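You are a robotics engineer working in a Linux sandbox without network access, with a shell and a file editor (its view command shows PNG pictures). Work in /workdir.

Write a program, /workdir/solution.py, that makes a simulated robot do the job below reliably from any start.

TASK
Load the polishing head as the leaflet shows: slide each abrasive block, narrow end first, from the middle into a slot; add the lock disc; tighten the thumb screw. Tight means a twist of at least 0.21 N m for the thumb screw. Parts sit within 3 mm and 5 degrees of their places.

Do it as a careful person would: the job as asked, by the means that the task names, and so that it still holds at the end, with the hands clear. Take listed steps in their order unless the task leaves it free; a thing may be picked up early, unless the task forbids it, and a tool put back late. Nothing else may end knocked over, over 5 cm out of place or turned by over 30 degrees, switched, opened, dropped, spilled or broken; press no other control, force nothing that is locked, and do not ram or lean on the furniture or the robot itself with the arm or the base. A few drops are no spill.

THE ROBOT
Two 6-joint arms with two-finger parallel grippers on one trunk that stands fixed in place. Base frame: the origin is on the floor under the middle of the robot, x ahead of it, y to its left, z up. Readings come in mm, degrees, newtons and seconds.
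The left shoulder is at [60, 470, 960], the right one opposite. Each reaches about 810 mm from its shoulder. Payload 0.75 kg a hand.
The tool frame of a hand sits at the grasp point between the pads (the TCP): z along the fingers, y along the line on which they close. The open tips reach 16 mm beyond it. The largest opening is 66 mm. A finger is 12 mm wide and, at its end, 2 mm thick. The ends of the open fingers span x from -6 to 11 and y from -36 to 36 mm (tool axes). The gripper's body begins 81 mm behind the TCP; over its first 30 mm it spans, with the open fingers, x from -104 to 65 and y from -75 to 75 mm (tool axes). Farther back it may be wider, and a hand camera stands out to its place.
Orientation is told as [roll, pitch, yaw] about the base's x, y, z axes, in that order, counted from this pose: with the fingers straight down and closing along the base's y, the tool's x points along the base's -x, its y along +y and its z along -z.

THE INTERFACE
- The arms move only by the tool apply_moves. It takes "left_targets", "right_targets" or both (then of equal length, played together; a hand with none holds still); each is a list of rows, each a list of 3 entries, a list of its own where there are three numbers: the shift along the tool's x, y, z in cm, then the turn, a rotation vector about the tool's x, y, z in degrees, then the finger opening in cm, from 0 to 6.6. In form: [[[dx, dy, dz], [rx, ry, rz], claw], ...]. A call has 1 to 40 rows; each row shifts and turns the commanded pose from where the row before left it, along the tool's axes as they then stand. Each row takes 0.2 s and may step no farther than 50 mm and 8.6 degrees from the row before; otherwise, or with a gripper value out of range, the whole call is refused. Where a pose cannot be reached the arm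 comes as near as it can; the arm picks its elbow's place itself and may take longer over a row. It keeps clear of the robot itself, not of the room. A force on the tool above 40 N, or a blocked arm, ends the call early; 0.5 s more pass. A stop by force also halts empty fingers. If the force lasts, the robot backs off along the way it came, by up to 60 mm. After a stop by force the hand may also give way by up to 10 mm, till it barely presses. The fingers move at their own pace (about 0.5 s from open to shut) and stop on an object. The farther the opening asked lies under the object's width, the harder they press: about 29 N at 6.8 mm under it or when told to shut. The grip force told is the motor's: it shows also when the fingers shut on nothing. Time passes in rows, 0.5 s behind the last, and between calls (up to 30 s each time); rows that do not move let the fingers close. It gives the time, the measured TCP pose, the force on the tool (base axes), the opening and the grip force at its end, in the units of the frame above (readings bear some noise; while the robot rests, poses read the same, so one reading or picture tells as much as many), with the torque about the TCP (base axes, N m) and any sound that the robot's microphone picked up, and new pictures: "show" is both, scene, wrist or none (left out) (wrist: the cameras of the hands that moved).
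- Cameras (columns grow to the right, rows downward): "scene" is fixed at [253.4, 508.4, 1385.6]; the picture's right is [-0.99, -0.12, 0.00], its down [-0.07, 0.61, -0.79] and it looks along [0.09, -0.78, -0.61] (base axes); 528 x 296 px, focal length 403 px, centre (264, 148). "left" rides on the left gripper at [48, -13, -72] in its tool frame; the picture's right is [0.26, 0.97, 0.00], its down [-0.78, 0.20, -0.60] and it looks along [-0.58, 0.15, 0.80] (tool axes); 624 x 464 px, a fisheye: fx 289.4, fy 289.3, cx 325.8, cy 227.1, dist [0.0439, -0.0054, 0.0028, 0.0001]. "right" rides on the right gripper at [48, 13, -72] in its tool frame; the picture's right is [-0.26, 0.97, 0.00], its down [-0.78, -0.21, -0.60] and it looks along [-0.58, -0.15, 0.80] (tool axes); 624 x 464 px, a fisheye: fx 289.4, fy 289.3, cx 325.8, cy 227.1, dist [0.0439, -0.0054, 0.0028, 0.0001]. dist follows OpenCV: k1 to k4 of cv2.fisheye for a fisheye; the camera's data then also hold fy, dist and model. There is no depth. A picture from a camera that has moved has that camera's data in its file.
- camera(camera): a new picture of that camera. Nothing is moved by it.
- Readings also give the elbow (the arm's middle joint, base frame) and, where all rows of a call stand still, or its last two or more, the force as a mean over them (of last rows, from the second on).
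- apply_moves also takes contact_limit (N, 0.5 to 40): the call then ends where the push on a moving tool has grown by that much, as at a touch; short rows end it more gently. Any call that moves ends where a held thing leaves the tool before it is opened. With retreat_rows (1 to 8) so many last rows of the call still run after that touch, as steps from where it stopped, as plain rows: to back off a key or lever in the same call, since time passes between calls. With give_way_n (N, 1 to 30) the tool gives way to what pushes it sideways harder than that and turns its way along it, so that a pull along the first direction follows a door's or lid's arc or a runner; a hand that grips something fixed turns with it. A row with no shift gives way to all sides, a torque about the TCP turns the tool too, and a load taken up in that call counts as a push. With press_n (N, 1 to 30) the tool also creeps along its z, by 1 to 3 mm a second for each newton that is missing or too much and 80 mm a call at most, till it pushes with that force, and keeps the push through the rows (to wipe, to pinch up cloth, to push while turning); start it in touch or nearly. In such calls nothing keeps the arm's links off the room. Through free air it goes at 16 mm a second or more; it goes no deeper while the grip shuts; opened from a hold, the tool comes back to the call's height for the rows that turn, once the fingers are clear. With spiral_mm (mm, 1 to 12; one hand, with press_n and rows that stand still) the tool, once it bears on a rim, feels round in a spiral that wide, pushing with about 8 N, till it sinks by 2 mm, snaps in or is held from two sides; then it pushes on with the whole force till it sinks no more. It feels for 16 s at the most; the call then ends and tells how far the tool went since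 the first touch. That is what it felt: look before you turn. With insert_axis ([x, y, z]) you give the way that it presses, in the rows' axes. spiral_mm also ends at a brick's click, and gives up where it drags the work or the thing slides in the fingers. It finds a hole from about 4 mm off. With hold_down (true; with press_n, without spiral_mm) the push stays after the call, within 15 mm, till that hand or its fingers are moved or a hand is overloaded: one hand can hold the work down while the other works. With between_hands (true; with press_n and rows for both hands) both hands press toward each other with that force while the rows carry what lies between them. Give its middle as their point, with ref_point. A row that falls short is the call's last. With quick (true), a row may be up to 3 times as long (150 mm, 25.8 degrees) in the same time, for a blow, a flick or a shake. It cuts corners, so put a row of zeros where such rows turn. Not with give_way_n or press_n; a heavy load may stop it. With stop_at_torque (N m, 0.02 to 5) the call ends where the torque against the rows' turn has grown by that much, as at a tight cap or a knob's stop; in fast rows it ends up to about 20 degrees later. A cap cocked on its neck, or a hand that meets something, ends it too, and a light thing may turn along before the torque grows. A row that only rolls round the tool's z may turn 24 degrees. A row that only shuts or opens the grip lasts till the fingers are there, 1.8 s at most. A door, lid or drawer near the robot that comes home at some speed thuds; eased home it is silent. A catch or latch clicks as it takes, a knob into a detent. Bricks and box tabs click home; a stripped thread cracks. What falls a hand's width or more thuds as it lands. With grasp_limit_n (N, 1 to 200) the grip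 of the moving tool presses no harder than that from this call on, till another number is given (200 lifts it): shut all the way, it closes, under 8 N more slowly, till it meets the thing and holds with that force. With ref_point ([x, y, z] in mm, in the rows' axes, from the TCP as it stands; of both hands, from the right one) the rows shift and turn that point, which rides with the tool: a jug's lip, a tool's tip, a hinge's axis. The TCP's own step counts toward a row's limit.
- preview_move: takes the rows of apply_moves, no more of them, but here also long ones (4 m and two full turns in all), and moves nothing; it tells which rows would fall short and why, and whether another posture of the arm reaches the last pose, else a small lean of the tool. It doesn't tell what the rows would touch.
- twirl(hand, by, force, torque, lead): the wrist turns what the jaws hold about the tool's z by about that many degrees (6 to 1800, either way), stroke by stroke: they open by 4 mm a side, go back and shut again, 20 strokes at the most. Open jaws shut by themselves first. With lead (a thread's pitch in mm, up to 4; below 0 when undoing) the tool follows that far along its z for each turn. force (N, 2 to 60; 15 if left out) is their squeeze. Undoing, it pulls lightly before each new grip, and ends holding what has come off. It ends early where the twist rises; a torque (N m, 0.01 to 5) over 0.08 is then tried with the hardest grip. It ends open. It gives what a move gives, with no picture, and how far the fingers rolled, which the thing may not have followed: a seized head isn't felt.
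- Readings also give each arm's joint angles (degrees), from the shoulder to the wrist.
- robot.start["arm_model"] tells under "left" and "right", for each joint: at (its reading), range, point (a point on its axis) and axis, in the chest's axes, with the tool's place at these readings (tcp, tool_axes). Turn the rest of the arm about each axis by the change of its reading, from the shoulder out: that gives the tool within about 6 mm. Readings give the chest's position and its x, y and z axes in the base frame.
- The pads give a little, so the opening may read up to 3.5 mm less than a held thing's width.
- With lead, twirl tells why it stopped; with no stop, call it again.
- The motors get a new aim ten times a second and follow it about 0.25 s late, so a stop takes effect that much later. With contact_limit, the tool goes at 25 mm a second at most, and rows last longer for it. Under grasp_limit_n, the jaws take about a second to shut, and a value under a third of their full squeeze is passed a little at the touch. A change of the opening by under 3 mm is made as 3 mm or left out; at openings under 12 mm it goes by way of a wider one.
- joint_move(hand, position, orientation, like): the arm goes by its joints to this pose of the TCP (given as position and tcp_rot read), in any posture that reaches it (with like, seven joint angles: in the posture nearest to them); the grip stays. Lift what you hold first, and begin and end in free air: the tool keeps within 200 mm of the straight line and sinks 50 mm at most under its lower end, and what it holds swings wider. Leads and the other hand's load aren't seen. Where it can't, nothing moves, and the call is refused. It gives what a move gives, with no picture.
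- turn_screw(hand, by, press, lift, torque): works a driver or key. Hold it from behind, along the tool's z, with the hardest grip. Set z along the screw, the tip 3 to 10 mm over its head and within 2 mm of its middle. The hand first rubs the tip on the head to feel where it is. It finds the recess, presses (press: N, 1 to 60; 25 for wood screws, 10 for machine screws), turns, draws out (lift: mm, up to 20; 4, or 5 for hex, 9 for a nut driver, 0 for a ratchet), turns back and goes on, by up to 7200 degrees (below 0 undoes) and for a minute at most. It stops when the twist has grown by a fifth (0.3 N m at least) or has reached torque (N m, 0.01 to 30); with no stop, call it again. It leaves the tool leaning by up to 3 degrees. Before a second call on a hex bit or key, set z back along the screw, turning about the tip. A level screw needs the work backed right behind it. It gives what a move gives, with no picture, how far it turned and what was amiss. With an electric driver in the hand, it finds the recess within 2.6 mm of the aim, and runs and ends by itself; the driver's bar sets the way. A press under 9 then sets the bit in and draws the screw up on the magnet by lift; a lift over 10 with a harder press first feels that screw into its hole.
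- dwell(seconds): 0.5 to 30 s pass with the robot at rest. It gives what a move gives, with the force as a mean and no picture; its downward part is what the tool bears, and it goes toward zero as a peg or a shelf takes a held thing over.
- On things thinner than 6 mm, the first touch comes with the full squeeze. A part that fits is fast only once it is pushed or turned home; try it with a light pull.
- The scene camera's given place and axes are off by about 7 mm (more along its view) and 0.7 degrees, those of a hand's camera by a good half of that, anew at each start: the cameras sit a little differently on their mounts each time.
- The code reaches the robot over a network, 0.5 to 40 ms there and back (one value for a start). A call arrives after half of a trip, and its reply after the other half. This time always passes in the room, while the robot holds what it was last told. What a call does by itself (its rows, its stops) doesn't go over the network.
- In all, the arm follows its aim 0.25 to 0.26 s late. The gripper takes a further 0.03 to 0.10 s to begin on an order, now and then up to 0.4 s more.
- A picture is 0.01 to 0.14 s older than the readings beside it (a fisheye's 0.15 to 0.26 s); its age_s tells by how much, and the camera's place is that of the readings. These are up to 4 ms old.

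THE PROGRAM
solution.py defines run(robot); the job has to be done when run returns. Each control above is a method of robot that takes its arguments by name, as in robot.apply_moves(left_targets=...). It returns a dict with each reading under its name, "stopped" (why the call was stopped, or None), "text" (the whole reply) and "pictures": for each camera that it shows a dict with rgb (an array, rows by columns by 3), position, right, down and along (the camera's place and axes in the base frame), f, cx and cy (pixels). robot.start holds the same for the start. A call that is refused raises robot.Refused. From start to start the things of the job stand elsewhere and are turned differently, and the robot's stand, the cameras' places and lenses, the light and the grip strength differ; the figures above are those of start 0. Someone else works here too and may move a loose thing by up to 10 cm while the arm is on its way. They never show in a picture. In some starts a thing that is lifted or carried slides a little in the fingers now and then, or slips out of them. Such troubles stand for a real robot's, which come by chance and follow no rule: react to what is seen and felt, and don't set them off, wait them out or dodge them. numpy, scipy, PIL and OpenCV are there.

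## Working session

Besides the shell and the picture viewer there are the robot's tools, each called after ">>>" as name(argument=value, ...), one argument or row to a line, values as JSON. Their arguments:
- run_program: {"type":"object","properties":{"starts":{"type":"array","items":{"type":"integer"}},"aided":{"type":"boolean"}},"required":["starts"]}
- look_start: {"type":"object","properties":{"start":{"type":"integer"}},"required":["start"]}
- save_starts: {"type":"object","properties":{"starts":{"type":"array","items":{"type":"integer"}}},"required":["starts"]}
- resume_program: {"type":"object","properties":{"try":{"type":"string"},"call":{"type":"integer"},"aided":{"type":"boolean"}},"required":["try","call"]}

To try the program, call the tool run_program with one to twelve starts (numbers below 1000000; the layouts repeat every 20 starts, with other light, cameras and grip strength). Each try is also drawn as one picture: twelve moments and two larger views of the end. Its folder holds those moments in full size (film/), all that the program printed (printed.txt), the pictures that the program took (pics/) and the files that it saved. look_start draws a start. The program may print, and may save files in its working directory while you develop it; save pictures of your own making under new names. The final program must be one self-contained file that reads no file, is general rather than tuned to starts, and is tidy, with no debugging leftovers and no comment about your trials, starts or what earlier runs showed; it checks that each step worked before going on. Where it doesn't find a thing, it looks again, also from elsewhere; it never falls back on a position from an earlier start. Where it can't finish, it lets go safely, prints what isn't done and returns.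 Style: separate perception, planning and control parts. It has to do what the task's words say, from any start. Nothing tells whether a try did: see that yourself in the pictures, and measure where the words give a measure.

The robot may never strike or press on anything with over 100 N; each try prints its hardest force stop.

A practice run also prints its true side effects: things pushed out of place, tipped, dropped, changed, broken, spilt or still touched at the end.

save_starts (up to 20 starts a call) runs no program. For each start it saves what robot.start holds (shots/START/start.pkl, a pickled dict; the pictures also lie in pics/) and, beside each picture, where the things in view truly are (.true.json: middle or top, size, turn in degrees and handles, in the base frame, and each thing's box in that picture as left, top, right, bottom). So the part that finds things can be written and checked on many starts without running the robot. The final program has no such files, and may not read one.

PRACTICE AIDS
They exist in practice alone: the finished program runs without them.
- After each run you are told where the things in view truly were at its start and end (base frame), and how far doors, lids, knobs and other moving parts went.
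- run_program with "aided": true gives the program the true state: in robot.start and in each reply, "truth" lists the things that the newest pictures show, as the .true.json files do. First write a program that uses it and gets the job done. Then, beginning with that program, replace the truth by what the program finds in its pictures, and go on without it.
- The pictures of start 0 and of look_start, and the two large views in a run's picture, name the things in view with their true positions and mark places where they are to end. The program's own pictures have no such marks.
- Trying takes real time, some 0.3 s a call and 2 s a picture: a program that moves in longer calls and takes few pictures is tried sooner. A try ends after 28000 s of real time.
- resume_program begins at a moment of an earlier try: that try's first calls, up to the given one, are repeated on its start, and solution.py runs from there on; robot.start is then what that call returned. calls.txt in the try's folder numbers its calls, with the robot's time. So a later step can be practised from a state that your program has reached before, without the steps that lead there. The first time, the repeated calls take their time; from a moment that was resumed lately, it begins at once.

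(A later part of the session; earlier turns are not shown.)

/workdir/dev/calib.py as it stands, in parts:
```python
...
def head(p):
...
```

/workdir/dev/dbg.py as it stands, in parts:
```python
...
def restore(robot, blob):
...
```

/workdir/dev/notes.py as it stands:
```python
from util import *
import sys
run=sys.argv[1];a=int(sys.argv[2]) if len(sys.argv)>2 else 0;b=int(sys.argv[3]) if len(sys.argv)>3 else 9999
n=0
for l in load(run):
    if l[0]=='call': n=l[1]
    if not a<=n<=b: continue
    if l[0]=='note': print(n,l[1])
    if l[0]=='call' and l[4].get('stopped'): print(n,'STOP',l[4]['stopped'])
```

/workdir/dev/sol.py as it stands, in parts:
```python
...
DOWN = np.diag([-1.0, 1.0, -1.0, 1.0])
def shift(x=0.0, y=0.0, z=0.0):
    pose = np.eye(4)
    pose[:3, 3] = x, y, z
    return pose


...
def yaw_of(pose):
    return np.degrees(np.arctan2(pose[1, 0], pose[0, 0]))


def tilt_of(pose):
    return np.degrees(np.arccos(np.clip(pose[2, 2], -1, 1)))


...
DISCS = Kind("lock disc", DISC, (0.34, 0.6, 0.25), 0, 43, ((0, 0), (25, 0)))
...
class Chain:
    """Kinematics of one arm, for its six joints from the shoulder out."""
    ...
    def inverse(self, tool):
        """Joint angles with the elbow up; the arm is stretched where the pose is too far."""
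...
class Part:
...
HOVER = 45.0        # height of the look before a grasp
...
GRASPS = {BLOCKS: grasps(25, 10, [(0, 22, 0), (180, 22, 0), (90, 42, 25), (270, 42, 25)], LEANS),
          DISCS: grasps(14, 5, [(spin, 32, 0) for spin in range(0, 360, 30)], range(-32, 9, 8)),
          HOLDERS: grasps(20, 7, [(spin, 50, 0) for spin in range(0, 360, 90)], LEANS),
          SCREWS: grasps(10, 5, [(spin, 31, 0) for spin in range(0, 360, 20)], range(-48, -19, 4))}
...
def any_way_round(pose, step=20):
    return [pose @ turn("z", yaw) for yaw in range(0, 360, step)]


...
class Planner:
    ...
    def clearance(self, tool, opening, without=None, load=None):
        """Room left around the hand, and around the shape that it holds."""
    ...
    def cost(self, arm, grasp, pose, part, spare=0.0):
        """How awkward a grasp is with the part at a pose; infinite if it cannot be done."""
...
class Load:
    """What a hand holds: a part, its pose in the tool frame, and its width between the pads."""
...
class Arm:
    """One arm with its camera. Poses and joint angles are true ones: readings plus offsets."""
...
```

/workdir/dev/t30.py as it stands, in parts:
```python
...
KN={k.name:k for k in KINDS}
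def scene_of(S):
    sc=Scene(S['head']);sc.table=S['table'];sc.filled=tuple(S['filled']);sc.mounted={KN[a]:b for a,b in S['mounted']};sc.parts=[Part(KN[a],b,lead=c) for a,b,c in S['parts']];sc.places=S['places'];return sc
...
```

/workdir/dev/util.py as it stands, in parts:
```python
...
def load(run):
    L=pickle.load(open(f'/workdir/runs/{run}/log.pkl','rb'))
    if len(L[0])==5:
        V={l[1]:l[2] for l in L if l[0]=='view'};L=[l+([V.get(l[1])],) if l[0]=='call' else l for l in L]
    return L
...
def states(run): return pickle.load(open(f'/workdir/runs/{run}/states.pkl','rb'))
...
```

```bash
cd /workdir/dev; export OMP_NUM_THREADS=1; python notes.py 043_start50 335 520 | cut -c1-190; for s in 22 23 24 25 26 27 35 36 49 50 53 54; do echo $s $(python notes.py 043_start$s | grep stroke | tail -1 | cut -c1-150); done
```

```text
337   held [ 0.42 -0.38  0.07 -0.68 -1.41  0.02] 0.55 286 30.8
338   down [ 1.58 -0.28 -4.45 -0.17  0.65  0.21]
342 take right lock disc [396.13  -0.32 718.29] 0 lead 0.0 spin -150 lean 8 False
349   seen True [ 1.4  -0.24  0.24  0.09  0.04  0.  ] 0.0
354   seen True [-0.06 -0.44 -0.28 -0.01  0.02 -0.  ] 0.0
358   shut 30.8 [ 0.22 -0.17 -0.58  0.19 -0.05  0.2 ]
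363   held [ 0.54 -0.    0.33  0.28 -0.72  0.05] 0.73 270 30.8
363   above [-4.09 -1.48 53.68  0.97 -0.43  0.15]
366   surprise [ 2.81 -0.16 -1.5 ]
367   surprise [ 0.4  -2.92  0.21  1.87 -0.13]
368 STOP stopped in row 4 (right hand): the force on the tool passed its limit at 40 N (the readings are from after the stop); the commanded pose is now the measured one
368 !! the right arm was stopped: stopped in row 4 (right hand): the force on the tool passed its limit at 40 N (the readings are from after the stop); the commanded pose is now the measured
371 !! the part lies in the fingers so that its place is out of reach
379   held [ 0.28  0.1  -0.1   0.58 -1.27 -0.06] 0.75 274 30.8
380   down [ 1.2  -2.71 -4.2   0.19  0.43 -0.22]
384 take right lock disc [396.71 -44.96 718.9 ] -30 lead 0.0 spin -150 lean 8 False
387   seen True [ 0.08 -0.24 -0.42  0.04  0.02 -0.  ] 0.0
389   seen True [-0.08 -0.22  0.02 -0.15 -0.01  0.  ] 0.0
392   shut 30.8 [ 1.03  1.69  0.61  0.37 -0.27 -0.15]
397   held [-0.49 -0.67  0.22 -0.28 -0.15 -0.09] 0.71 271 30.8
397   above [-4.61 -1.8  58.99  0.02  0.13 -0.13]
398 STOP stopped in row 9 (right hand): the force on the tool passed its limit at 40 N (the readings are from after the stop); the commanded pose is now the measured one
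398 !! the right arm was stopped: stopped in row 9 (right hand): the force on the tool passed its limit at 40 N (the readings are from after the stop); the commanded pose is now the measured
400   surprise [ 1.06 -5.56 -0.25  3.21 -0.02]
401 !! the part lies in the fingers so that its place is out of reach
403   surprise [ 0.01 -2.56  0.38  1.34 -0.12]
410   held [ 0.21  0.11 -0.11  0.66 -1.11 -0.16] 0.79 277 30.8
411   down [ 1.76 -3.21 -4.11  0.33  0.48 -0.12]
415 take right lock disc [395.37 -45.22 718.79] -30 lead 0.0 spin -150 lean 8 False
418   seen True [-0.09  0.12 -0.34  0.07 -0.16  0.  ] 0.0
423   seen True [-0.11 -0.24 -0.06 -0.22  0.11 -0.  ] 0.0
429   shut 30.8 [-0.26 -0.21  0.21  0.04  0.1   0.16]
432   surprise [-0.15 -1.89  4.15  0.06 -2.11  0.23]
434   held [ 0.38 -0.14  0.26 -0.14 -0.14 -0.05] 0.74 268 30.8
434   above [-5.04  0.46 54.68  0.4   0.36 -0.2 ]
443   held [ 0.02 -0.01  0.04  0.01 -0.01 -0.07] 0.75 256 30.8
443   aligned [-1.13 -0.42 -1.85 -0.03 -0.01 -0.1 ]
453   held [ 0.    0.02 -0.01 -0.01  0.03 -0.1 ] 0.77 267 30.8
453   aligned [-1.98  0.01 -1.45  0.1   0.42 -0.1 ]
455   held [ 0.04 -0.01  0.01  0.01 -0.02 -0.05] 0.75 260 30.8
455   aligned [-0.76 -0.07  1.16  0.05 -0.05 -0.12]
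464 STOP stopped in row 4 (right hand): the force on the tool passed its limit at 40 N (the readings are from after the stop); the commanded pose is now the measured one
464 !! the right arm was stopped: stopped in row 4 (right hand): the force on the tool passed its limit at 40 N (the readings are from after the stop); the commanded pose is now the measured
466   surprise [ 1.26 -7.45  0.01  5.07  0.  ]
467 !! the part lies in the fingers so that its place is out of reach
469   surprise [ 1.67 -2.05  0.18 -0.25 -0.15]
475   held [  3.48   1.98   0.37   8.99 -15.78  -0.17] 0.56 304 30.8
476   down [ 3.53 -0.62 -5.06  0.07  0.64 -0.18]
480 take right lock disc [399.3  -46.92 718.58] -30 lead 0.0 spin -150 lean 8 False
483   seen True [ 0.2  -0.77  0.08 -0.23  0.08 -0.  ] 0.0
487   seen True [ 0.27  0.18 -0.15 -0.12 -0.03  0.  ] 0.0
490   shut 30.8 [ 0.14  0.24  0.08 -0.17  0.05  0.16]
493   surprise [-0.32  0.56  3.21  0.04 -1.69  0.12]
494   surprise [ 0.27 -2.53  2.93 -0.11 -1.07 -0.16]
495   held [ 0.08 -0.31 -0.05 -0.09 -0.18 -0.  ] 0.69 265 30.8
495   above [-4.91 -3.36 48.53  0.74  1.08 -0.26]
505   held [-1.34 -0.77  0.11 -3.33  5.86 -0.04] 0.74 254 30.8
505   aligned [ 1.65 -0.31  5.82 -3.5   4.74 -0.2 ]
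510   held [-0.03 -0.01 -0.01 -0.06  0.15 -0.17] 0.77 248 30.8
510   aligned [ 3.56  0.44 -0.49 -0.22  0.03 -0.16]
513   held [ 0.05 -0.02  0.08  0.03 -0.08 -0.1 ] 0.74 254 30.8
513   aligned [ 0.83 -0.4  -0.8  -0.34 -0.17 -0.14]
22 502 stroke [ 0. 0.04 -0. 0.27 0.38] 30.4
23 471 stroke [0. 0.26 0.27 0.25 0.2 0.18 0.1 0.19 0.16 0.25 0.3 0.32 0.19 0.15 0.35] 30.2
24 514 stroke [0. 0.09 0.05 0.08 0.09 0.08 0.07 0.07 0.07 0.04 0.06 0.08 0.33 0.43] 30.4
25 642 stroke [0. 0.26 0.33 0.4 ] 30.6
26 464 stroke [0. 0.42] 30.7
27 501 stroke [0. 0.05 0.1 0.05 0.05 0.1 0.07 0.07 0.09 0.09 0.1 0.28 0.34 0.34 0.23 0.23 0.26 0.3 ] 29.6
35 486 stroke [0. 0.02 0.06 0.05 0.04 0.05 0.03 0.05 0.08 0.04 0.11 0.18 0.26 0.32 0.44] 29.8
36 515 stroke [0. 0.14 0.21 0.28 0.35] 29.9
49 450 stroke [0. 0.03 0.09 0.07 0.02 0.04 0.06 0.04 0.07 0.06 0.1 0.18 0.33 0.41] 29.8
50 860 stroke [0. 0.1 0.14 0.12 0.12 0.32 0.35] 30.0
53 545 stroke [ 0. 0.05 0.01 -0. 0.02 0.03 0.03 0.06 -0.02 0.01 0.01 0.35 0.48] 30.2
54 552 stroke [ 0. 0.06 0.1 0. -0.01 0.05 0.07 0.06 0.09 0.07 0.07 0.12 0.19 0.27 0.4 ] 30.6
```

```bash
cd /workdir/dev; export OMP_NUM_THREADS=1; cat t38.py; cat t32.py; cat t42.py; python t32.py 043_start25 -1 -8
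```

```text
from t30 import *
run=sys.argv[1];a,b=map(int,sys.argv[2:4])
ch=Chain('right');ST=states(run)
for l in load(run):
    if l[0]=='call' and a<=l[1]<=b:
        o=l[4];S=pickle.loads(ST[l[1]-1]);off=S['right']['offsets']
        pose=shift(*o['right_position']);pose[:3,:3]=Rotation.from_euler('xyz',o['right_tcp_rot'],degrees=True).as_matrix()
        j=ch.inverse(pose@DOWN@inv(TCP_IN_TOOL));T=ch.forward(j+off)
        cmd=ch.inverse(pickle.loads(ST[l[1]])['right']['command'])
        H=S['head'];y=T[:3,1]
        print(l[1],'pos',T[:3,3]-H[:3,3],'yaw %.1f'%np.degrees(np.arctan2(y[1],y[0])),'ytilt %.1f'%np.degrees(np.arcsin(y[2])),'lean %.1f'%tilt_of(T@DOWN),'lag',(cmd-j).round(1),'F',o['right_force'],'T',o['right_wrist_torque'],'tw %.2f'%(-T[:3,2]@o['right_wrist_torque']),o['right_gripper_width'],o['right_gripper_force'])
import sys,glob,numpy as np
from PIL import Image
fs=sorted(glob.glob(f'/workdir/runs/{sys.argv[1]}/pics/*_right.png')+glob.glob(f'/workdir/runs/{sys.argv[1]}/pics/*_left.png'))
sel=[fs[int(i)] for i in sys.argv[2:]];print(sel)
ims=[(255*(np.array(Image.open(f).convert('RGB'))/255.)**.7).astype('uint8')[::-1,::-1] for f in sel]
while len(ims)%2: ims.append(0*ims[0])
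Image.fromarray(np.vstack([np.hstack(ims[i:i+2]) for i in range(0,len(ims),2)])).save('/workdir/pics/m.png')
from t30 import *
import os
for run in sorted(os.listdir('../runs')):
    if not run.startswith(tuple(sys.argv[1:])): continue
    L=load(run);ST=states(run);out={}
    for l in L:
        if l[0]=='call' and ST.get(l[1]):
            S=pickle.loads(ST[l[1]]);o=l[4]
            if not S: continue
            hand=S['working'];ch=Chain(hand);ld=S[hand]['load']
            pose=shift(*o[hand+'_position']);pose[:3,:3]=Rotation.from_euler('xyz',o[hand+'_tcp_rot'],degrees=True).as_matrix()
            j=ch.inverse(pose@DOWN@inv(TCP_IN_TOOL))
            key=ld[0][:5] if ld else ('tight' if len(S['mounted'])==2 and hand=='right' else 'free')
            out.setdefault(key,[]).append((j[2],norm(o[hand+'_force'])))
    print(run,{k:'J3>=%.0f F<=%.0f'%(min(a for a,b in v),max(b for a,b in v)) for k,v in out.items()})
['/workdir/runs/043_start25/pics/722_left.png', '/workdir/runs/043_start25/pics/655_right.png']
```

```bash
cd /workdir/dev; export OMP_NUM_THREADS=1; python t38.py 043_start50 360 372 | cut -c1-230;  python t38.py 043_start50 394 402 | cut -c1-230; python t38.py 043_start50 455 468 | cut -c1-230; python t42.py 043; python notes.py 043_start50 520 900 | cut -c1-150 | head -70
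```

```text
360 pos [-52.6   46.31  91.45] yaw 74.1 ytilt 6.5 lean 7.1 lag [  15.5  -12.6   19.6   -4.9  -10.1 -209.2] F [-16.0, -14.5, -4.6] T [-0.11, 0.0, 0.1] tw 0.11 30.8 32.9
361 pos [ 1.05  2.82 86.08] yaw -30.8 ytilt 0.0 lean 7.6 lag [-0.6 -2.3 -0.2  0.4 -0.2  0.4] F [12.1, 10.0, -3.8] T [-0.07, 0.1, 0.1] tw 0.09 30.8 32.9
362 pos [ 0.01 -1.25 62.19] yaw -31.1 ytilt -0.5 lean 7.2 lag [-0.5 -2.5 -0.6  0.3  0.2  0. ] F [16.4, 12.1, -5.1] T [0.0, -0.19, -0.12] tw -0.10 30.8 32.9
363 pos [-0.09 -1.35 62.19] yaw -31.1 ytilt -0.5 lean 7.2 lag [-0.5 -2.4 -0.8  0.3  0.3  0.1] F [15.6, 11.4, -5.3] T [0.01, -0.12, -0.12] tw -0.11 30.8 33.3
364 pos [ 1.64  0.6  62.48] yaw -31.6 ytilt 0.3 lean 7.1 lag [ 0.3 -0.9 -1.7 -0.1  0.2  0.4] F [-19.2, -14.1, -4.5] T [0.07, -0.09, 0.1] tw 0.10 30.8 33.0
365 pos [ 0.68  0.73 54.67] yaw -31.1 ytilt -0.1 lean 6.8 lag [-0.1 -1.3 -1.   0.3  0.   0.1] F [-7.8, -6.6, -3.0] T [0.02, -0.15, -0.11] tw -0.10 30.8 33.2
366 pos [ 3.95  3.83 66.55] yaw -31.1 ytilt 0.2 lean 8.1 lag [-0.1 -2.1 -1.   0.2  0.2  0.3] F [2.1, 1.2, -0.5] T [-0.13, 0.02, 0.03] tw 0.04 30.8 33.0
367 pos [-2.49 -1.61 39.92] yaw -31.4 ytilt -0.5 lean 5.8 lag [-0.1 -1.4 -1.   0.1  0.2  0.5] F [-20.4, -14.7, -3.8] T [0.26, -0.27, 0.01] tw 0.02 30.8 32.9
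368 pos [ 4.42  3.58 84.06] yaw -31.0 ytilt 0.6 lean 8.5 lag [-0.1 -2.3 -0.9  0.1  0.1  0.2] F [3.1, 2.1, -2.5] T [-0.12, 0.03, -0.04] tw -0.03 30.8 33.0
369 pos [ 2.14  2.28 74.07] yaw -31.0 ytilt 0.2 lean 7.6 lag [-0.1 -2.5 -2.4  0.1  0.8  0.2] F [-4.0, -3.3, -6.4] T [0.09, -0.08, -0.04] tw -0.04 30.8 33.1
370 pos [ 0.98  1.4  67.13] yaw -31.1 ytilt 0.0 lean 7.1 lag [-0.1 -1.7 -1.6  0.2  0.3  0.2] F [0.2, -0.8, -4.9] T [0.06, -0.04, -0.01] tw -0.01 30.8 32.9
371 pos [ 0.98  1.4  67.23] yaw -31.1 ytilt 0.0 lean 7.1 lag [-0.1 -1.7 -1.6  0.2  0.2  0.2] F [1.1, -0.3, -5.3] T [0.03, -0.02, -0.01] tw -0.01 30.8 33.2
372 pos [ 1.08  1.5  67.43] yaw -31.1 ytilt 0.0 lean 7.1 lag [-0.1 -1.8 -1.3  0.2  0.1  0.2] F [-0.1, 1.0, -5.5] T [0.02, 0.04, 0.0] tw -0.01 30.8 32.8
394 pos [-41.69  29.09  77.91] yaw 44.2 ytilt 5.3 lean 5.3 lag [  16.   -19.2   31.9   -7.   -14.7 -207.7] F [-19.0, -15.9, -5.2] T [-0.02, -0.15, 0.05] tw 0.06 30.8 32.8
395 pos [ 0.86  0.58 70.92] yaw -30.5 ytilt -0.1 lean 6.7 lag [-0.3 -2.2 -0.9  0.1  0.4  0.7] F [12.8, 9.9, -3.4] T [-0.16, 0.05, 0.11] tw 0.11 30.8 33.6
396 pos [ 0.12 -1.32 68.01] yaw -30.9 ytilt -0.1 lean 6.7 lag [-0.4 -3.  -1.4  0.3  0.7  0.2] F [25.2, 18.4, -7.0] T [-0.12, 0.04, -0.14] tw -0.14 30.8 32.8
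397 pos [ 0.1  -1.45 68.12] yaw -30.9 ytilt -0.1 lean 6.6 lag [-0.4 -3.1 -1.1  0.4  0.4  0.2] F [23.8, 17.7, -5.3] T [-0.15, 0.03, -0.09] tw -0.08 30.8 33.0
398 pos [ 4.01  3.11 85.29] yaw -30.8 ytilt 1.0 lean 8.5 lag [-0.  -2.5 -1.2  0.1  0.4  0.5] F [-24.4, -16.7, -0.9] T [0.04, -0.01, 0.01] tw 0.01 30.8 32.8
399 pos [-1.83 -1.17 53.48] yaw -31.0 ytilt 0.0 lean 6.3 lag [-0.  -3.1 -5.9  0.2  3.4  0.4] F [24.2, 17.5, -7.3] T [-0.1, 0.06, -0.03] tw -0.03 30.8 32.5
400 pos [-7.19 -4.19 55.57] yaw -31.1 ytilt -0.6 lean 5.3 lag [-0.  -1.2 -2.6  0.2  1.1  0.7] F [-20.7, -14.9, -3.7] T [0.02, -0.17, -0.04] tw -0.03 30.8 32.9
401 pos [-7.09 -4.19 55.57] yaw -31.1 ytilt -0.6 lean 5.3 lag [-0.  -1.3 -2.5  0.2  1.   0.7] F [-18.9, -14.6, -4.3] T [-0.01, -0.17, 0.01] tw 0.02 30.8 32.9
402 pos [-6.98 -4.09 55.67] yaw -31.1 ytilt -0.6 lean 5.3 lag [-0.  -1.4 -2.4  0.2  0.9  0.7] F [-19.2, -13.1, -4.0] T [-0.03, -0.14, -0.04] tw -0.03 30.8 33.0
455 pos [-0.2   1.4  51.35] yaw -31.1 ytilt 0.0 lean 7.1 lag [ 0.5 -1.8 -1.   0.1  1.3 -0.2] F [-18.5, -12.5, -3.7] T [-0.02, -0.1, -0.1] tw -0.09 30.8 33.1
456 pos [ 0.92  1.4  45.27] yaw -31.0 ytilt 0.1 lean 7.3 lag [ 0.2 -1.7 -0.   0.2  0.8 -0.2] F [-17.7, -11.2, -0.5] T [-0.05, 0.12, -0.05] tw -0.06 30.8 33.1
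457 pos [ 1.9   1.9  43.04] yaw -31.1 ytilt 0.2 lean 7.5 lag [ 0.2 -2.6  0.8  0.3  0.5 -0.4] F [9.5, 6.6, -2.6] T [-0.07, 0.1, 0.02] tw 0.01 30.8 33.4
458 pos [-2.42  0.28 27.84] yaw -30.8 ytilt -0.5 lean 6.5 lag [ 0.2 -3.1 -1.2  0.2  2.  -0. ] F [20.6, 15.4, -8.9] T [-0.03, 0.07, -0.05] tw -0.06 30.8 32.7
459 pos [-2.18 -0.37 31.8 ] yaw -30.9 ytilt -0.3 lean 6.5 lag [ 0.2 -3.8 -0.5  0.1  1.1  0.3] F [8.8, 5.9, -9.9] T [-0.07, -0.12, 0.1] tw 0.11 30.8 32.7
460 pos [ 3.32  2.97 52.66] yaw -31.1 ytilt 0.5 lean 8.1 lag [ 0.2 -2.2  0.3  0.2  0.7  0.1] F [1.4, 1.9, -2.0] T [-0.1, 0.1, 0.0] tw -0.00 30.8 32.1
461 pos [ 3.23  2.87 50.29] yaw -30.8 ytilt 0.4 lean 7.9 lag [ 0.2 -1.7  0.6  0.3  0.7 -0.1] F [-1.3, -0.2, -0.9] T [-0.13, 0.03, -0.06] tw -0.05 30.8 32.8
462 pos [ 2.25  1.97 40.83] yaw -31.1 ytilt 0.2 lean 7.8 lag [ 0.2 -2.3 -0.5  0.3  2.   0.3] F [14.9, 10.8, -2.0] T [-0.01, -0.2, 0.07] tw 0.09 30.8 33.2
463 pos [ 1.31  1.76 45.19] yaw -30.9 ytilt 0.0 lean 7.4 lag [ 0.2 -2.8  1.8  0.4 -0.2 -0.4] F [-0.3, 0.3, -2.4] T [-0.11, 0.12, -0.13] tw -0.13 30.8 32.8
464 pos [ 3.66  2.23 61.17] yaw -30.8 ytilt 0.5 lean 8.1 lag [ 0.2 -2.6  0.4  0.2  0.8 -0.2] F [-1.7, -2.0, 0.1] T [-0.02, 0.09, 0.02] tw 0.01 30.8 33.0
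465 pos [-1.85 -1.22 39.46] yaw -31.0 ytilt -0.2 lean 6.7 lag [ 0.2 -2.5 -3.8  0.2  3.3 -0.3] F [23.0, 17.5, -6.8] T [-0.15, 0.04, -0.05] tw -0.05 30.8 32.7
466 pos [-6.65 -4.76 47.81] yaw -31.3 ytilt -0.6 lean 5.7 lag [ 0.2 -1.1 -1.8  0.1  1.8  0.1] F [-0.1, -1.9, -11.5] T [0.18, -0.45, -0.03] tw 0.00 30.8 33.1
467 pos [-6.65 -4.86 48.2 ] yaw -31.4 ytilt -0.6 lean 5.7 lag [ 0.2 -1.1 -1.8  0.2  1.8  0. ] F [-0.2, 0.0, -10.5] T [0.21, -0.41, 0.0] tw 0.03 30.8 32.7
468 pos [-6.64 -4.76 49.7 ] yaw -31.4 ytilt -0.6 lean 5.7 lag [ 0.2 -1.1 -1.5  0.2  1.5 -0. ] F [0.4, 1.3, -10.1] T [0.14, -0.37, -0.02] tw 0.01 30.8 33.3
043_start22 {'free': 'J3>=32 F<=23', 'abras': 'J3>=41 F<=20', 'lock ': 'J3>=38 F<=18', 'thumb': 'J3>=39 F<=12', 'tight': 'J3>=54 F<=17'}
043_start23 {'free': 'J3>=43 F<=22', 'abras': 'J3>=64 F<=14', 'lock ': 'J3>=56 F<=17', 'thumb': 'J3>=43 F<=19', 'tight': 'J3>=81 F<=12'}
043_start24 {'free': 'J3>=37 F<=18', 'abras': 'J3>=47 F<=14', 'lock ': 'J3>=50 F<=18', 'thumb': 'J3>=46 F<=18', 'tight': 'J3>=73 F<=12'}
043_start25 {'free': 'J3>=33 F<=25', 'abras': 'J3>=34 F<=21', 'lock ': 'J3>=47 F<=23', 'screw': 'J3>=60 F<=16', 'thumb': 'J3>=46 F<=17', 'tight': 'J3>=37 F<=24'}
043_start26 {'free': 'J3>=29 F<=22', 'abras': 'J3>=52 F<=14', 'lock ': 'J3>=59 F<=16', 'thumb': 'J3>=41 F<=13', 'tight': 'J3>=85 F<=11'}
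043_start27 {'free': 'J3>=27 F<=20', 'abras': 'J3>=39 F<=20', 'lock ': 'J3>=47 F<=22', 'thumb': 'J3>=46 F<=18', 'tight': 'J3>=54 F<=16'}
043_start35 {'free': 'J3>=27 F<=23', 'abras': 'J3>=37 F<=22', 'lock ': 'J3>=35 F<=22', 'thumb': 'J3>=39 F<=20', 'tight': 'J3>=53 F<=19'}
043_start36 {'free': 'J3>=25 F<=22', 'abras': 'J3>=44 F<=21', 'lock ': 'J3>=49 F<=19', 'thumb': 'J3>=45 F<=18', 'tight': 'J3>=53 F<=19'}
043_start49 {'free': 'J3>=31 F<=21', 'abras': 'J3>=55 F<=16', 'lock ': 'J3>=49 F<=17', 'thumb': 'J3>=43 F<=16', 'tight': 'J3>=67 F<=14'}
043_start50 {'free': 'J3>=26 F<=24', 'abras': 'J3>=24 F<=24', 'lock ': 'J3>=20 F<=32', 'screw': 'J3>=50 F<=17', 'thumb': 'J3>=50 F<=19', 'tight': 'J3>=30 F<=26'}
043_start53 {'free': 'J3>=27 F<=21', 'abras': 'J3>=38 F<=19', 'lock ': 'J3>=37 F<=19', 'screw': 'J3>=61 F<=16', 'thumb': 'J3>=71 F<=16', 'tight': 'J3>=53 F<=17'}
043_start54 {'free': 'J3>=25 F<=24', 'abras': 'J3>=31 F<=22', 'lock ': 'J3>=54 F<=20', 'screw': 'J3>=61 F<=15', 'thumb': 'J3>=62 F<=13', 'tight': 'J3>=36 F<=22'}
522   held [-0.02  0.02  0.02  0.11  0.   -0.03] 0.72 252 30.8
522   aligned [-0.51  0.22 -1.35  0.08  0.39  0.08]
532   held [-0.02 -0.01 -0.01 -0.02  0.1  -0.08] 0.76 240 30.8
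532   aligned [ 1.29  0.21  1.69  0.29 -0.05 -0.24]
536   held [-0.02  0.   -0.01 -0.01  0.11 -0.11] 0.78 238 30.8
536   aligned [ 0.36 -0.53 -0.17 -0.14  0.06 -0.19]
546   held [-0.02  0.03 -0.12  0.01 -0.01 -0.11] 0.72 241 30.8
546   aligned [-0.16 -0.04  1.33 -0.01  0.22 -0.14]
550   disc [-0.12  0.01  0.58 -0.18 -0.3  -0.23]
550 take left screw holder [549.29 186.67 717.87] 74 lead 0.0 spin 0 lean 0 [394.9   12.09]
557   seen True [-0.46  2.14 -0.23  0.18  0.31  0.24] 0.0
559   seen False [0. 0. 0. 0. 0. 0.] 0.0
560 take left screw holder [547.11 186.83 717.64] 74 lead 0.0 spin 180 lean 0 [394.9   12.09]
565   seen True [ 0.47 -0.06  0.19 -0.04  0.28 -0.06] 0.0
567   seen True [-0.28 -0.26 -0.2  -0.29 -0.01 -0.03] 0.0
572   shut 49.0 [-0.86 -0.88 -2.18 -0.61  0.36 -0.13]
576   held [ 0.74 -0.12  1.17 -0.19 -0.02 -0.19] 0.45 256 49.0
577   down [-0.32  1.78 -0.44 -0.48 -0.26 -0.08]
581 take right thumb screw [391.47  12.56 746.47] 74 lead 0.0 spin -60 lean 20 False
587   seen True [-0.37 -0.91  0.88  0.24  0.36  0.  ] 0.0
592   seen True [-0.01  0.25 -0.3   0.15 -0.02 -0.  ] 0.0
602   shut 30.5 [ 0.64 -0.43 -0.79 -0.26 -0.22  0.2 ]
605   surprise [ 0.06 -0.68  2.16 -0.01 -1.11  0.03]
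606   held [ 0.52 -0.05  0.87 -0.61 -0.35 -0.03] 0.63 133 30.5
606   above [-0.33 -4.62 54.49 -0.86 -0.17  0.13]
614   held [-0.04 -0.09 -0.25  0.25  0.13  0.01] 0.82 150 30.5
614   aligned [ 0.65 -0.64 -0.01 -0.01  0.12 -0.24]
616   held [ 0.01 -0.07 -0.06  0.01 -0.03  0.02] 0.76 151 30.5
616   tip [ 1.23  2.97 19.24]
618   held [ 0.04 -0.03 -0.04  0.09 -0.03 -0.02] 0.74 148 30.5
618   tip [ 2.38  5.06 19.21]
620   held [-0.1   0.24  0.13  0.41  0.24 -0.01] 0.72 146 30.5
620   tip [ 2.77  5.57 19.37]
627   held [ 0.03 -0.09  0.   -0.15 -0.07 -0.  ] 0.75 149 30.5
627   aligned [ 0.04  0.05 -0.13  0.33  0.21  0.  ]
629   held [-0.05  0.12 -0.02  0.71  0.29 -0.01] 0.83 153 30.5
629   tip [ 0.99  1.31 19.09]
631   held [-0.19  0.24  0.11  0.25  0.44  0.01] 0.81 123 30.5
631   tip [-0.21 -0.47 10.11]
632   down [ 0.05  0.16 -0.45  0.21  0.16  0.04]
636   screw [-0.31  1.22  0.64 -0.14  0.34  0.05]
646   friction [0.09 0.11 0.09 0.08 0.08 0.08 0.09 0.09]
648   knob [-0.02 -1.1  25.19]
650   surprise [ 0.18 -0.99  2.21 -0.03 -1.27 -0.31]
651   knob [ 0.07 -1.09 24.5 ]
665   stroke [ 0.    0.02  0.02 -0.03  0.03  0.09] 30.5
668   knob [-0.   -1.27 24.24]
675   stroke [ 0.    0.06 -0.01 -0.02 -0.    0.  ] 30.8
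678   knob [-0.01 -1.13 23.71]
692   stroke [0.   0.05 0.04 0.   0.04 0.08] 30.2
695   knob [-0.02 -1.11 23.46]
707   stroke [ 0.   -0.02 -0.01 -0.01 -0.02  0.07] 30.2
710   knob [-0.04 -1.11 22.93]
723   stroke [ 0.   -0.03 -0.02 -0.04 -0.    0.05] 30.5
726   knob [ 0.04 -1.17 22.61]
733   stroke [ 0.    0.01  0.02 -0.06 -0.    0.06] 30.8
736   knob [-0.04 -1.12 22.34]
750   stroke [ 0.    0.03 -0.05 -0.01 -0.07  0.02] 30.5
753   knob [-0.03 -1.08 21.86]
760   stroke [ 0.   -0.02 -0.03  0.05 -0.03  0.05] 30.2
763   knob [-0.02 -1.27 21.62]
774   stroke [ 0.    0.02 -0.04 -0.03 -0.04  0.09] 30.8
777   knob [-0.11 -1.25 21.05]
785   stroke [ 0.    0.02  0.02 -0.07  0.09  0.06] 30.8
788   knob [-0.06 -1.37 20.63]
801   stroke [ 0.    0.   -0.02 -0.05  0.04  0.01] 30.2
804   knob [ 0.07 -1.22 20.33]
822   stroke [0.   0.08 0.07 0.05 0.05 0.02] 26.9
825   knob [-0.18 -1.27 20.19]
835   stroke [ 0.    0.09 -0.04 -0.03  0.07  0.03] 30.2
```

View /workdir/pics/m.png

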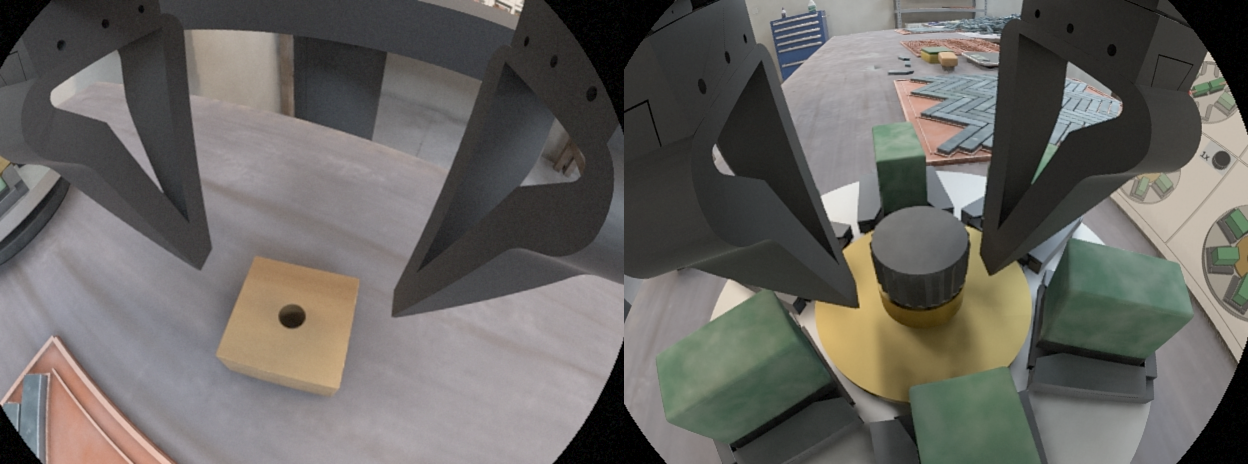

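```bash
cd /workdir/dev; export OMP_NUM_THREADS=1; cat t30.py | head -30; cat > t43.py <<'E'
from t30 import *
import types
run=sys.argv[1];n=int(sys.argv[2])
ST=states(run)
class R: 
    start=None
L=load(run)
o=[l[4] for l in L if l[0]=='call' and l[1]==n][0]
R.start=dict(o)
job=restore(R,ST[n]);P=job.planner;S=job.scene;arm=job.right
print(arm.offsets)
goals=[S.head@g for g in any_way_round(np.eye(4),10)]
for g in GRASPS[DISCS][:6]:
    best=[]
    for goal in goals:
        tool=goal@g.pose
        slack=min(arm.slack(tool),arm.slack(shift(z=HOVER)@tool))
        room=[P.clearance(shift(z=r)@tool,g.opening,None) for r in (0,25)]
        if slack>0: best.append((round(yaw_of(goal)),round(slack),np.round(room,1),round(arm.chain.inverse(shift(z=HOVER)@tool)[2]),round(P.cost(arm,g,goal,None,0.5),1)))
    print('lean',round(tilt_of(g.pose@DOWN)),g.pose[0,2].round(2))
    for b in best: print('   ',b)
E
python t43.py 043_start50 358
```

```text
from util import *
import sys
KN={k.name:k for k in KINDS}
def scene_of(S):
    sc=Scene(S['head']);sc.table=S['table'];sc.filled=tuple(S['filled']);sc.mounted={KN[a]:b for a,b in S['mounted']};sc.parts=[Part(KN[a],b,lead=c) for a,b,c in S['parts']];sc.places=S['places'];return sc
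if __name__=='__main__':
  for run in sys.argv[1:]:
    L=load(run);ST=states(run);out={'hole+':[],'hole-':[],'holder+':[],'holder-':[]}
    for l in L:
        if l[0]!='view' or ST.get(l[1]) is None: continue
        S=pickle.loads(ST[l[1]])
        if len(S['filled'])<6: continue
        p,v,S,hand=getview(run,l[1]);sc=scene_of(S)
        ld=S[hand]['load'];held=[(KN[ld[0]].shape,v.tool@ld[1])] if ld else []
        spread=(8,8,1.5,.4,.4,.01)
        if DISCS in sc.mounted and not ld:
            there=SCREWS in sc.mounted or any(sc.is_on_plate(q) for q in sc.of_kind(SCREWS))
            g=sc.head@sc.mounted.get(SCREWS,shift(z=SHANK_LENGTH))
            f=v.fit(SCREW,g,spread,sc.on_head(SCREWS),(8,6,4,3,2))
            if f.count>=70: out['hole+' if there else 'hole-'].append(round(f.score,2))
        for h in sc.of_kind(HOLDERS):
            there=any(apart(q.pose,h.pose)<10 for q in sc.of_kind(SCREWS))
            f=v.fit(SCREW,h.pose@shift(z=HOLDER_HEIGHT),spread,[(HOLDER,h.pose)]+sc.on_head()+held,(8,6,4,3,2))
            if f.count>=70: out['holder+' if there else 'holder-'].append(round(f.score,2))
    print(run,{k:(len(x),min(x),float(np.median(x)),max(x)) for k,x in out.items() if x})Traceback (most recent call last):
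  File "/workdir/dev/t43.py", line 10, in <module>
    job=restore(R,ST[n]);P=job.planner;S=job.scene;arm=job.right
        ^^^^^^^
NameError: name 'restore' is not defined. Did you mean: 'rest_pose'?
```

```bash
cd /workdir/dev; export OMP_NUM_THREADS=1; cat util.py; cat > mock.py <<'E'
from t30 import *
def mock(run,n):
    S=pickle.loads(states(run)[n]);o=[l[4] for l in load(run) if l[0]=='call' and l[1]==n][0]
    sc=scene_of(S);arms={}
    for h in ('left','right'):
        a=Arm.__new__(Arm);a.hand=h;a.chain=Chain(h);a.offsets=S[h]['offsets'];a.reply=o;a.opening=S[h]['opening']
        ld=S[h]['load'];a.load=ld and Load(Part(KN[ld[0]],np.eye(4)),*ld[1:]);arms[h]=a
    return sc,Planner(sc),arms['left'],arms['right']
E
cat > t43.py <<'E'
from mock import *
S,P,left,arm=mock(sys.argv[1],int(sys.argv[2]))
print(arm.offsets)
goals=[S.head@g for g in any_way_round(np.eye(4),10)]
for g in GRASPS[DISCS][:6]:
    best=[]
    for goal in goals:
        tool=goal@g.pose
        slack=min(arm.slack(tool),arm.slack(shift(z=HOVER)@tool))
        room=[P.clearance(shift(z=r)@tool,g.opening,None) for r in (0,25)]
        if slack>0: best.append((round(yaw_of(goal)),round(slack),np.round(room,1),round(arm.chain.inverse(shift(z=HOVER)@tool)[2]),round(P.cost(arm,g,goal,None,0.5),1)))
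    print('lean',round(tilt_of(g.pose@DOWN)),g.pose[0,2].round(2))
    for b in best: print('   ',b)
E
python t43.py 043_start50 358
```

```text
from sol import *
import pickle,json,time
from PIL import Image
np.set_printoptions(suppress=True,linewidth=200,precision=2)
import glob,functools,os
@functools.cache
def load(run):
    L=pickle.load(open(f'/workdir/runs/{run}/log.pkl','rb'))
    if len(L[0])==5:
        V={l[1]:l[2] for l in L if l[0]=='view'};L=[l+([V.get(l[1])],) if l[0]=='call' else l for l in L]
    return L
@functools.cache
def files(run,hand):
    fs=sorted(glob.glob(f'/workdir/runs/{run}/pics/*_{hand}.png'),key=lambda f:int(os.path.basename(f).split('_')[0]))
    ns=[0]+[l[1] for l in load(run) if l[0]=='call' and hand in l[5]]
    if len(fs)<len(ns): fs=fs[:1]+fs
    return dict(zip(ns,fs[:1]+fs[len(fs)-len(ns)+1:]))
def pic(run,n,hand):
    F=files(run,hand);f=F[max(k for k in F if k<=n)]
    d=dict(f=289.4,fy=289.3,cx=325.8,cy=227.1,dist=[0.0439,-0.0054,0.0028,0.0001]);d['rgb']=np.array(Image.open(f).convert('RGB'));return d
def overlay(rgb,view,bodies,scale=2,others=(),gamma=.7):
    im=cv2.resize((255*(rgb/255.)**gamma).astype('uint8'),None,fx=scale,fy=scale,interpolation=cv2.INTER_CUBIC)
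    for k,(shape,pose) in enumerate(bodies):
        i,_=view.outline(shape,pose,list(others)+[b for j,b in enumerate(bodies) if j!=k])
        for u in view.project(carry(pose,shape.points[i])): cv2.circle(im,tuple(np.round((u+.5)*scale*16-8).astype(int)),12,(255,0,0),-1,cv2.LINE_AA,4)
    return im
def crop(im,view,p,half,scale=2):
    u=(view.project(np.array(p,float))*scale).astype(int).clip(0,[int(624*scale),int(464*scale)])+half
    return np.pad(im,((half,half),(half,half),(0,0)))[u[1]-half:u[1]+half,u[0]-half:u[0]+half][::-1,::-1]
def save(ims,cols,f='/workdir/pics/m.png'):
    ims=list(ims)
    while len(ims)%cols: ims.append(0*ims[0])
    Image.fromarray(np.vstack([np.hstack(ims[i:i+cols]) for i in range(0,len(ims),cols)])).save(f)
def states(run): return pickle.load(open(f'/workdir/runs/{run}/states.pkl','rb'))
def getview(run,n):
    l=[l for l in load(run) if l[0]=='view' and l[1]==n][0]
    _,n,hand,tool,mount,width,reading,truth=l
    ST=states(run);S=pickle.loads(ST[n])
    p=pic(run,n,hand);lens=Lens(p);vars(lens).update(S[hand]['lens'])
    return p,View(lens,p,tool,mount,width),S,hand
[-1.98 -0.05  0.19  1.79  3.45 -0.26]
lean 32 0.53
    (-31, 4, array([-5.4,  7.8]), 42, inf)
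    (-21, 10, array([-5.4,  7.6]), 53, inf)
    (-11, 13, array([-3.9,  7. ]), 61, inf)
    (-1, 16, array([-3.9,  6.9]), 67, inf)
    (9, 19, array([-3.9,  7. ]), 71, inf)
    (19, 14, array([-5.4,  7.6]), 74, inf)
    (29, 10, array([-5.4,  7.8]), 75, inf)
    (39, 10, array([-5.4,  7.5]), 75, inf)
    (49, 13, array([-3.9,  6.9]), 74, inf)
    (59, 19, array([-3.9,  6.8]), 71, inf)
    (69, 16, array([-3.9,  7.1]), 67, inf)
    (79, 13, array([-5.4,  7.8]), 61, inf)
    (89, 10, array([-5.4,  7.8]), 53, inf)
    (99, 4, array([-5.4,  7.5]), 42, inf)
lean 24 0.41
    (-31, 3, array([-1.6,  8.2]), 35, inf)
    (-21, 7, array([-1.6,  7.6]), 45, inf)
    (-11, 11, array([0.7, 7.1]), 52, np.float64(28.8))
    (-1, 13, array([0.7, 7.2]), 57, np.float64(28.3))
    (9, 15, array([0.7, 7.1]), 61, np.float64(28.3))
    (19, 17, array([-1.6,  7.6]), 64, inf)
    (29, 17, array([-1.6,  8.2]), 65, inf)
    (39, 17, array([-1.6,  7.5]), 65, inf)
    (49, 17, array([0.7, 7. ]), 64, np.float64(28.4))
    (59, 15, array([0.7, 7.1]), 61, np.float64(28.4))
    (69, 13, array([0.7, 7.2]), 57, np.float64(28.5))
    (79, 11, array([-1.6,  7.7]), 52, inf)
    (89, 8, array([-1.6,  8.2]), 45, inf)
    (99, 3, array([-1.6,  7.5]), 35, inf)
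lean 16 0.28
    (-21, 3, array([0.4, 7.7]), 33, np.float64(36.6))
    (-11, 6, array([1.8, 7.3]), 40, np.float64(25.2))
    (-1, 9, array([2.7, 7.5]), 45, np.float64(17.3))
    (9, 10, array([1.8, 7.3]), 48, np.float64(19.7))
    (19, 11, array([0.4, 7.7]), 50, np.float64(26.2))
    (29, 12, array([0.5, 8.6]), 51, np.float64(25.7))
    (39, 12, array([0.4, 7.6]), 51, np.float64(26.0))
    (49, 11, array([1.8, 7.2]), 50, np.float64(19.4))
    (59, 10, array([2.7, 7.4]), 48, np.float64(15.1))
    (69, 9, array([1.8, 7.4]), 45, np.float64(22.0))
    (79, 6, array([0.4, 7.8]), 40, np.float64(32.1))
    (89, 3, array([0.5, 8.6]), 34, np.float64(36.3))
lean 8 0.14
    (19, 0, array([0.2, 7.9]), 27, inf)
    (29, 1, array([0.3, 8.7]), 29, np.float64(36.4))
    (39, 1, array([0.2, 7.8]), 29, np.float64(36.6))
    (49, 0, array([0.4, 7.5]), 28, inf)
lean 0 0.0
lean 8 -0.14
    (179, 2, array([4. , 7.9]), 29, np.float64(17.2))
    (-171, 4, array([0.9, 7.6]), 33, np.float64(30.3))
    (-161, 4, array([-0.2,  7.9]), 35, inf)
    (-131, 5, array([0.9, 7.5]), 35, np.float64(29.0))
    (-121, 4, array([4. , 7.8]), 33, np.float64(15.0))
    (-111, 2, array([0.9, 7.7]), 30, np.float64(32.5))
```

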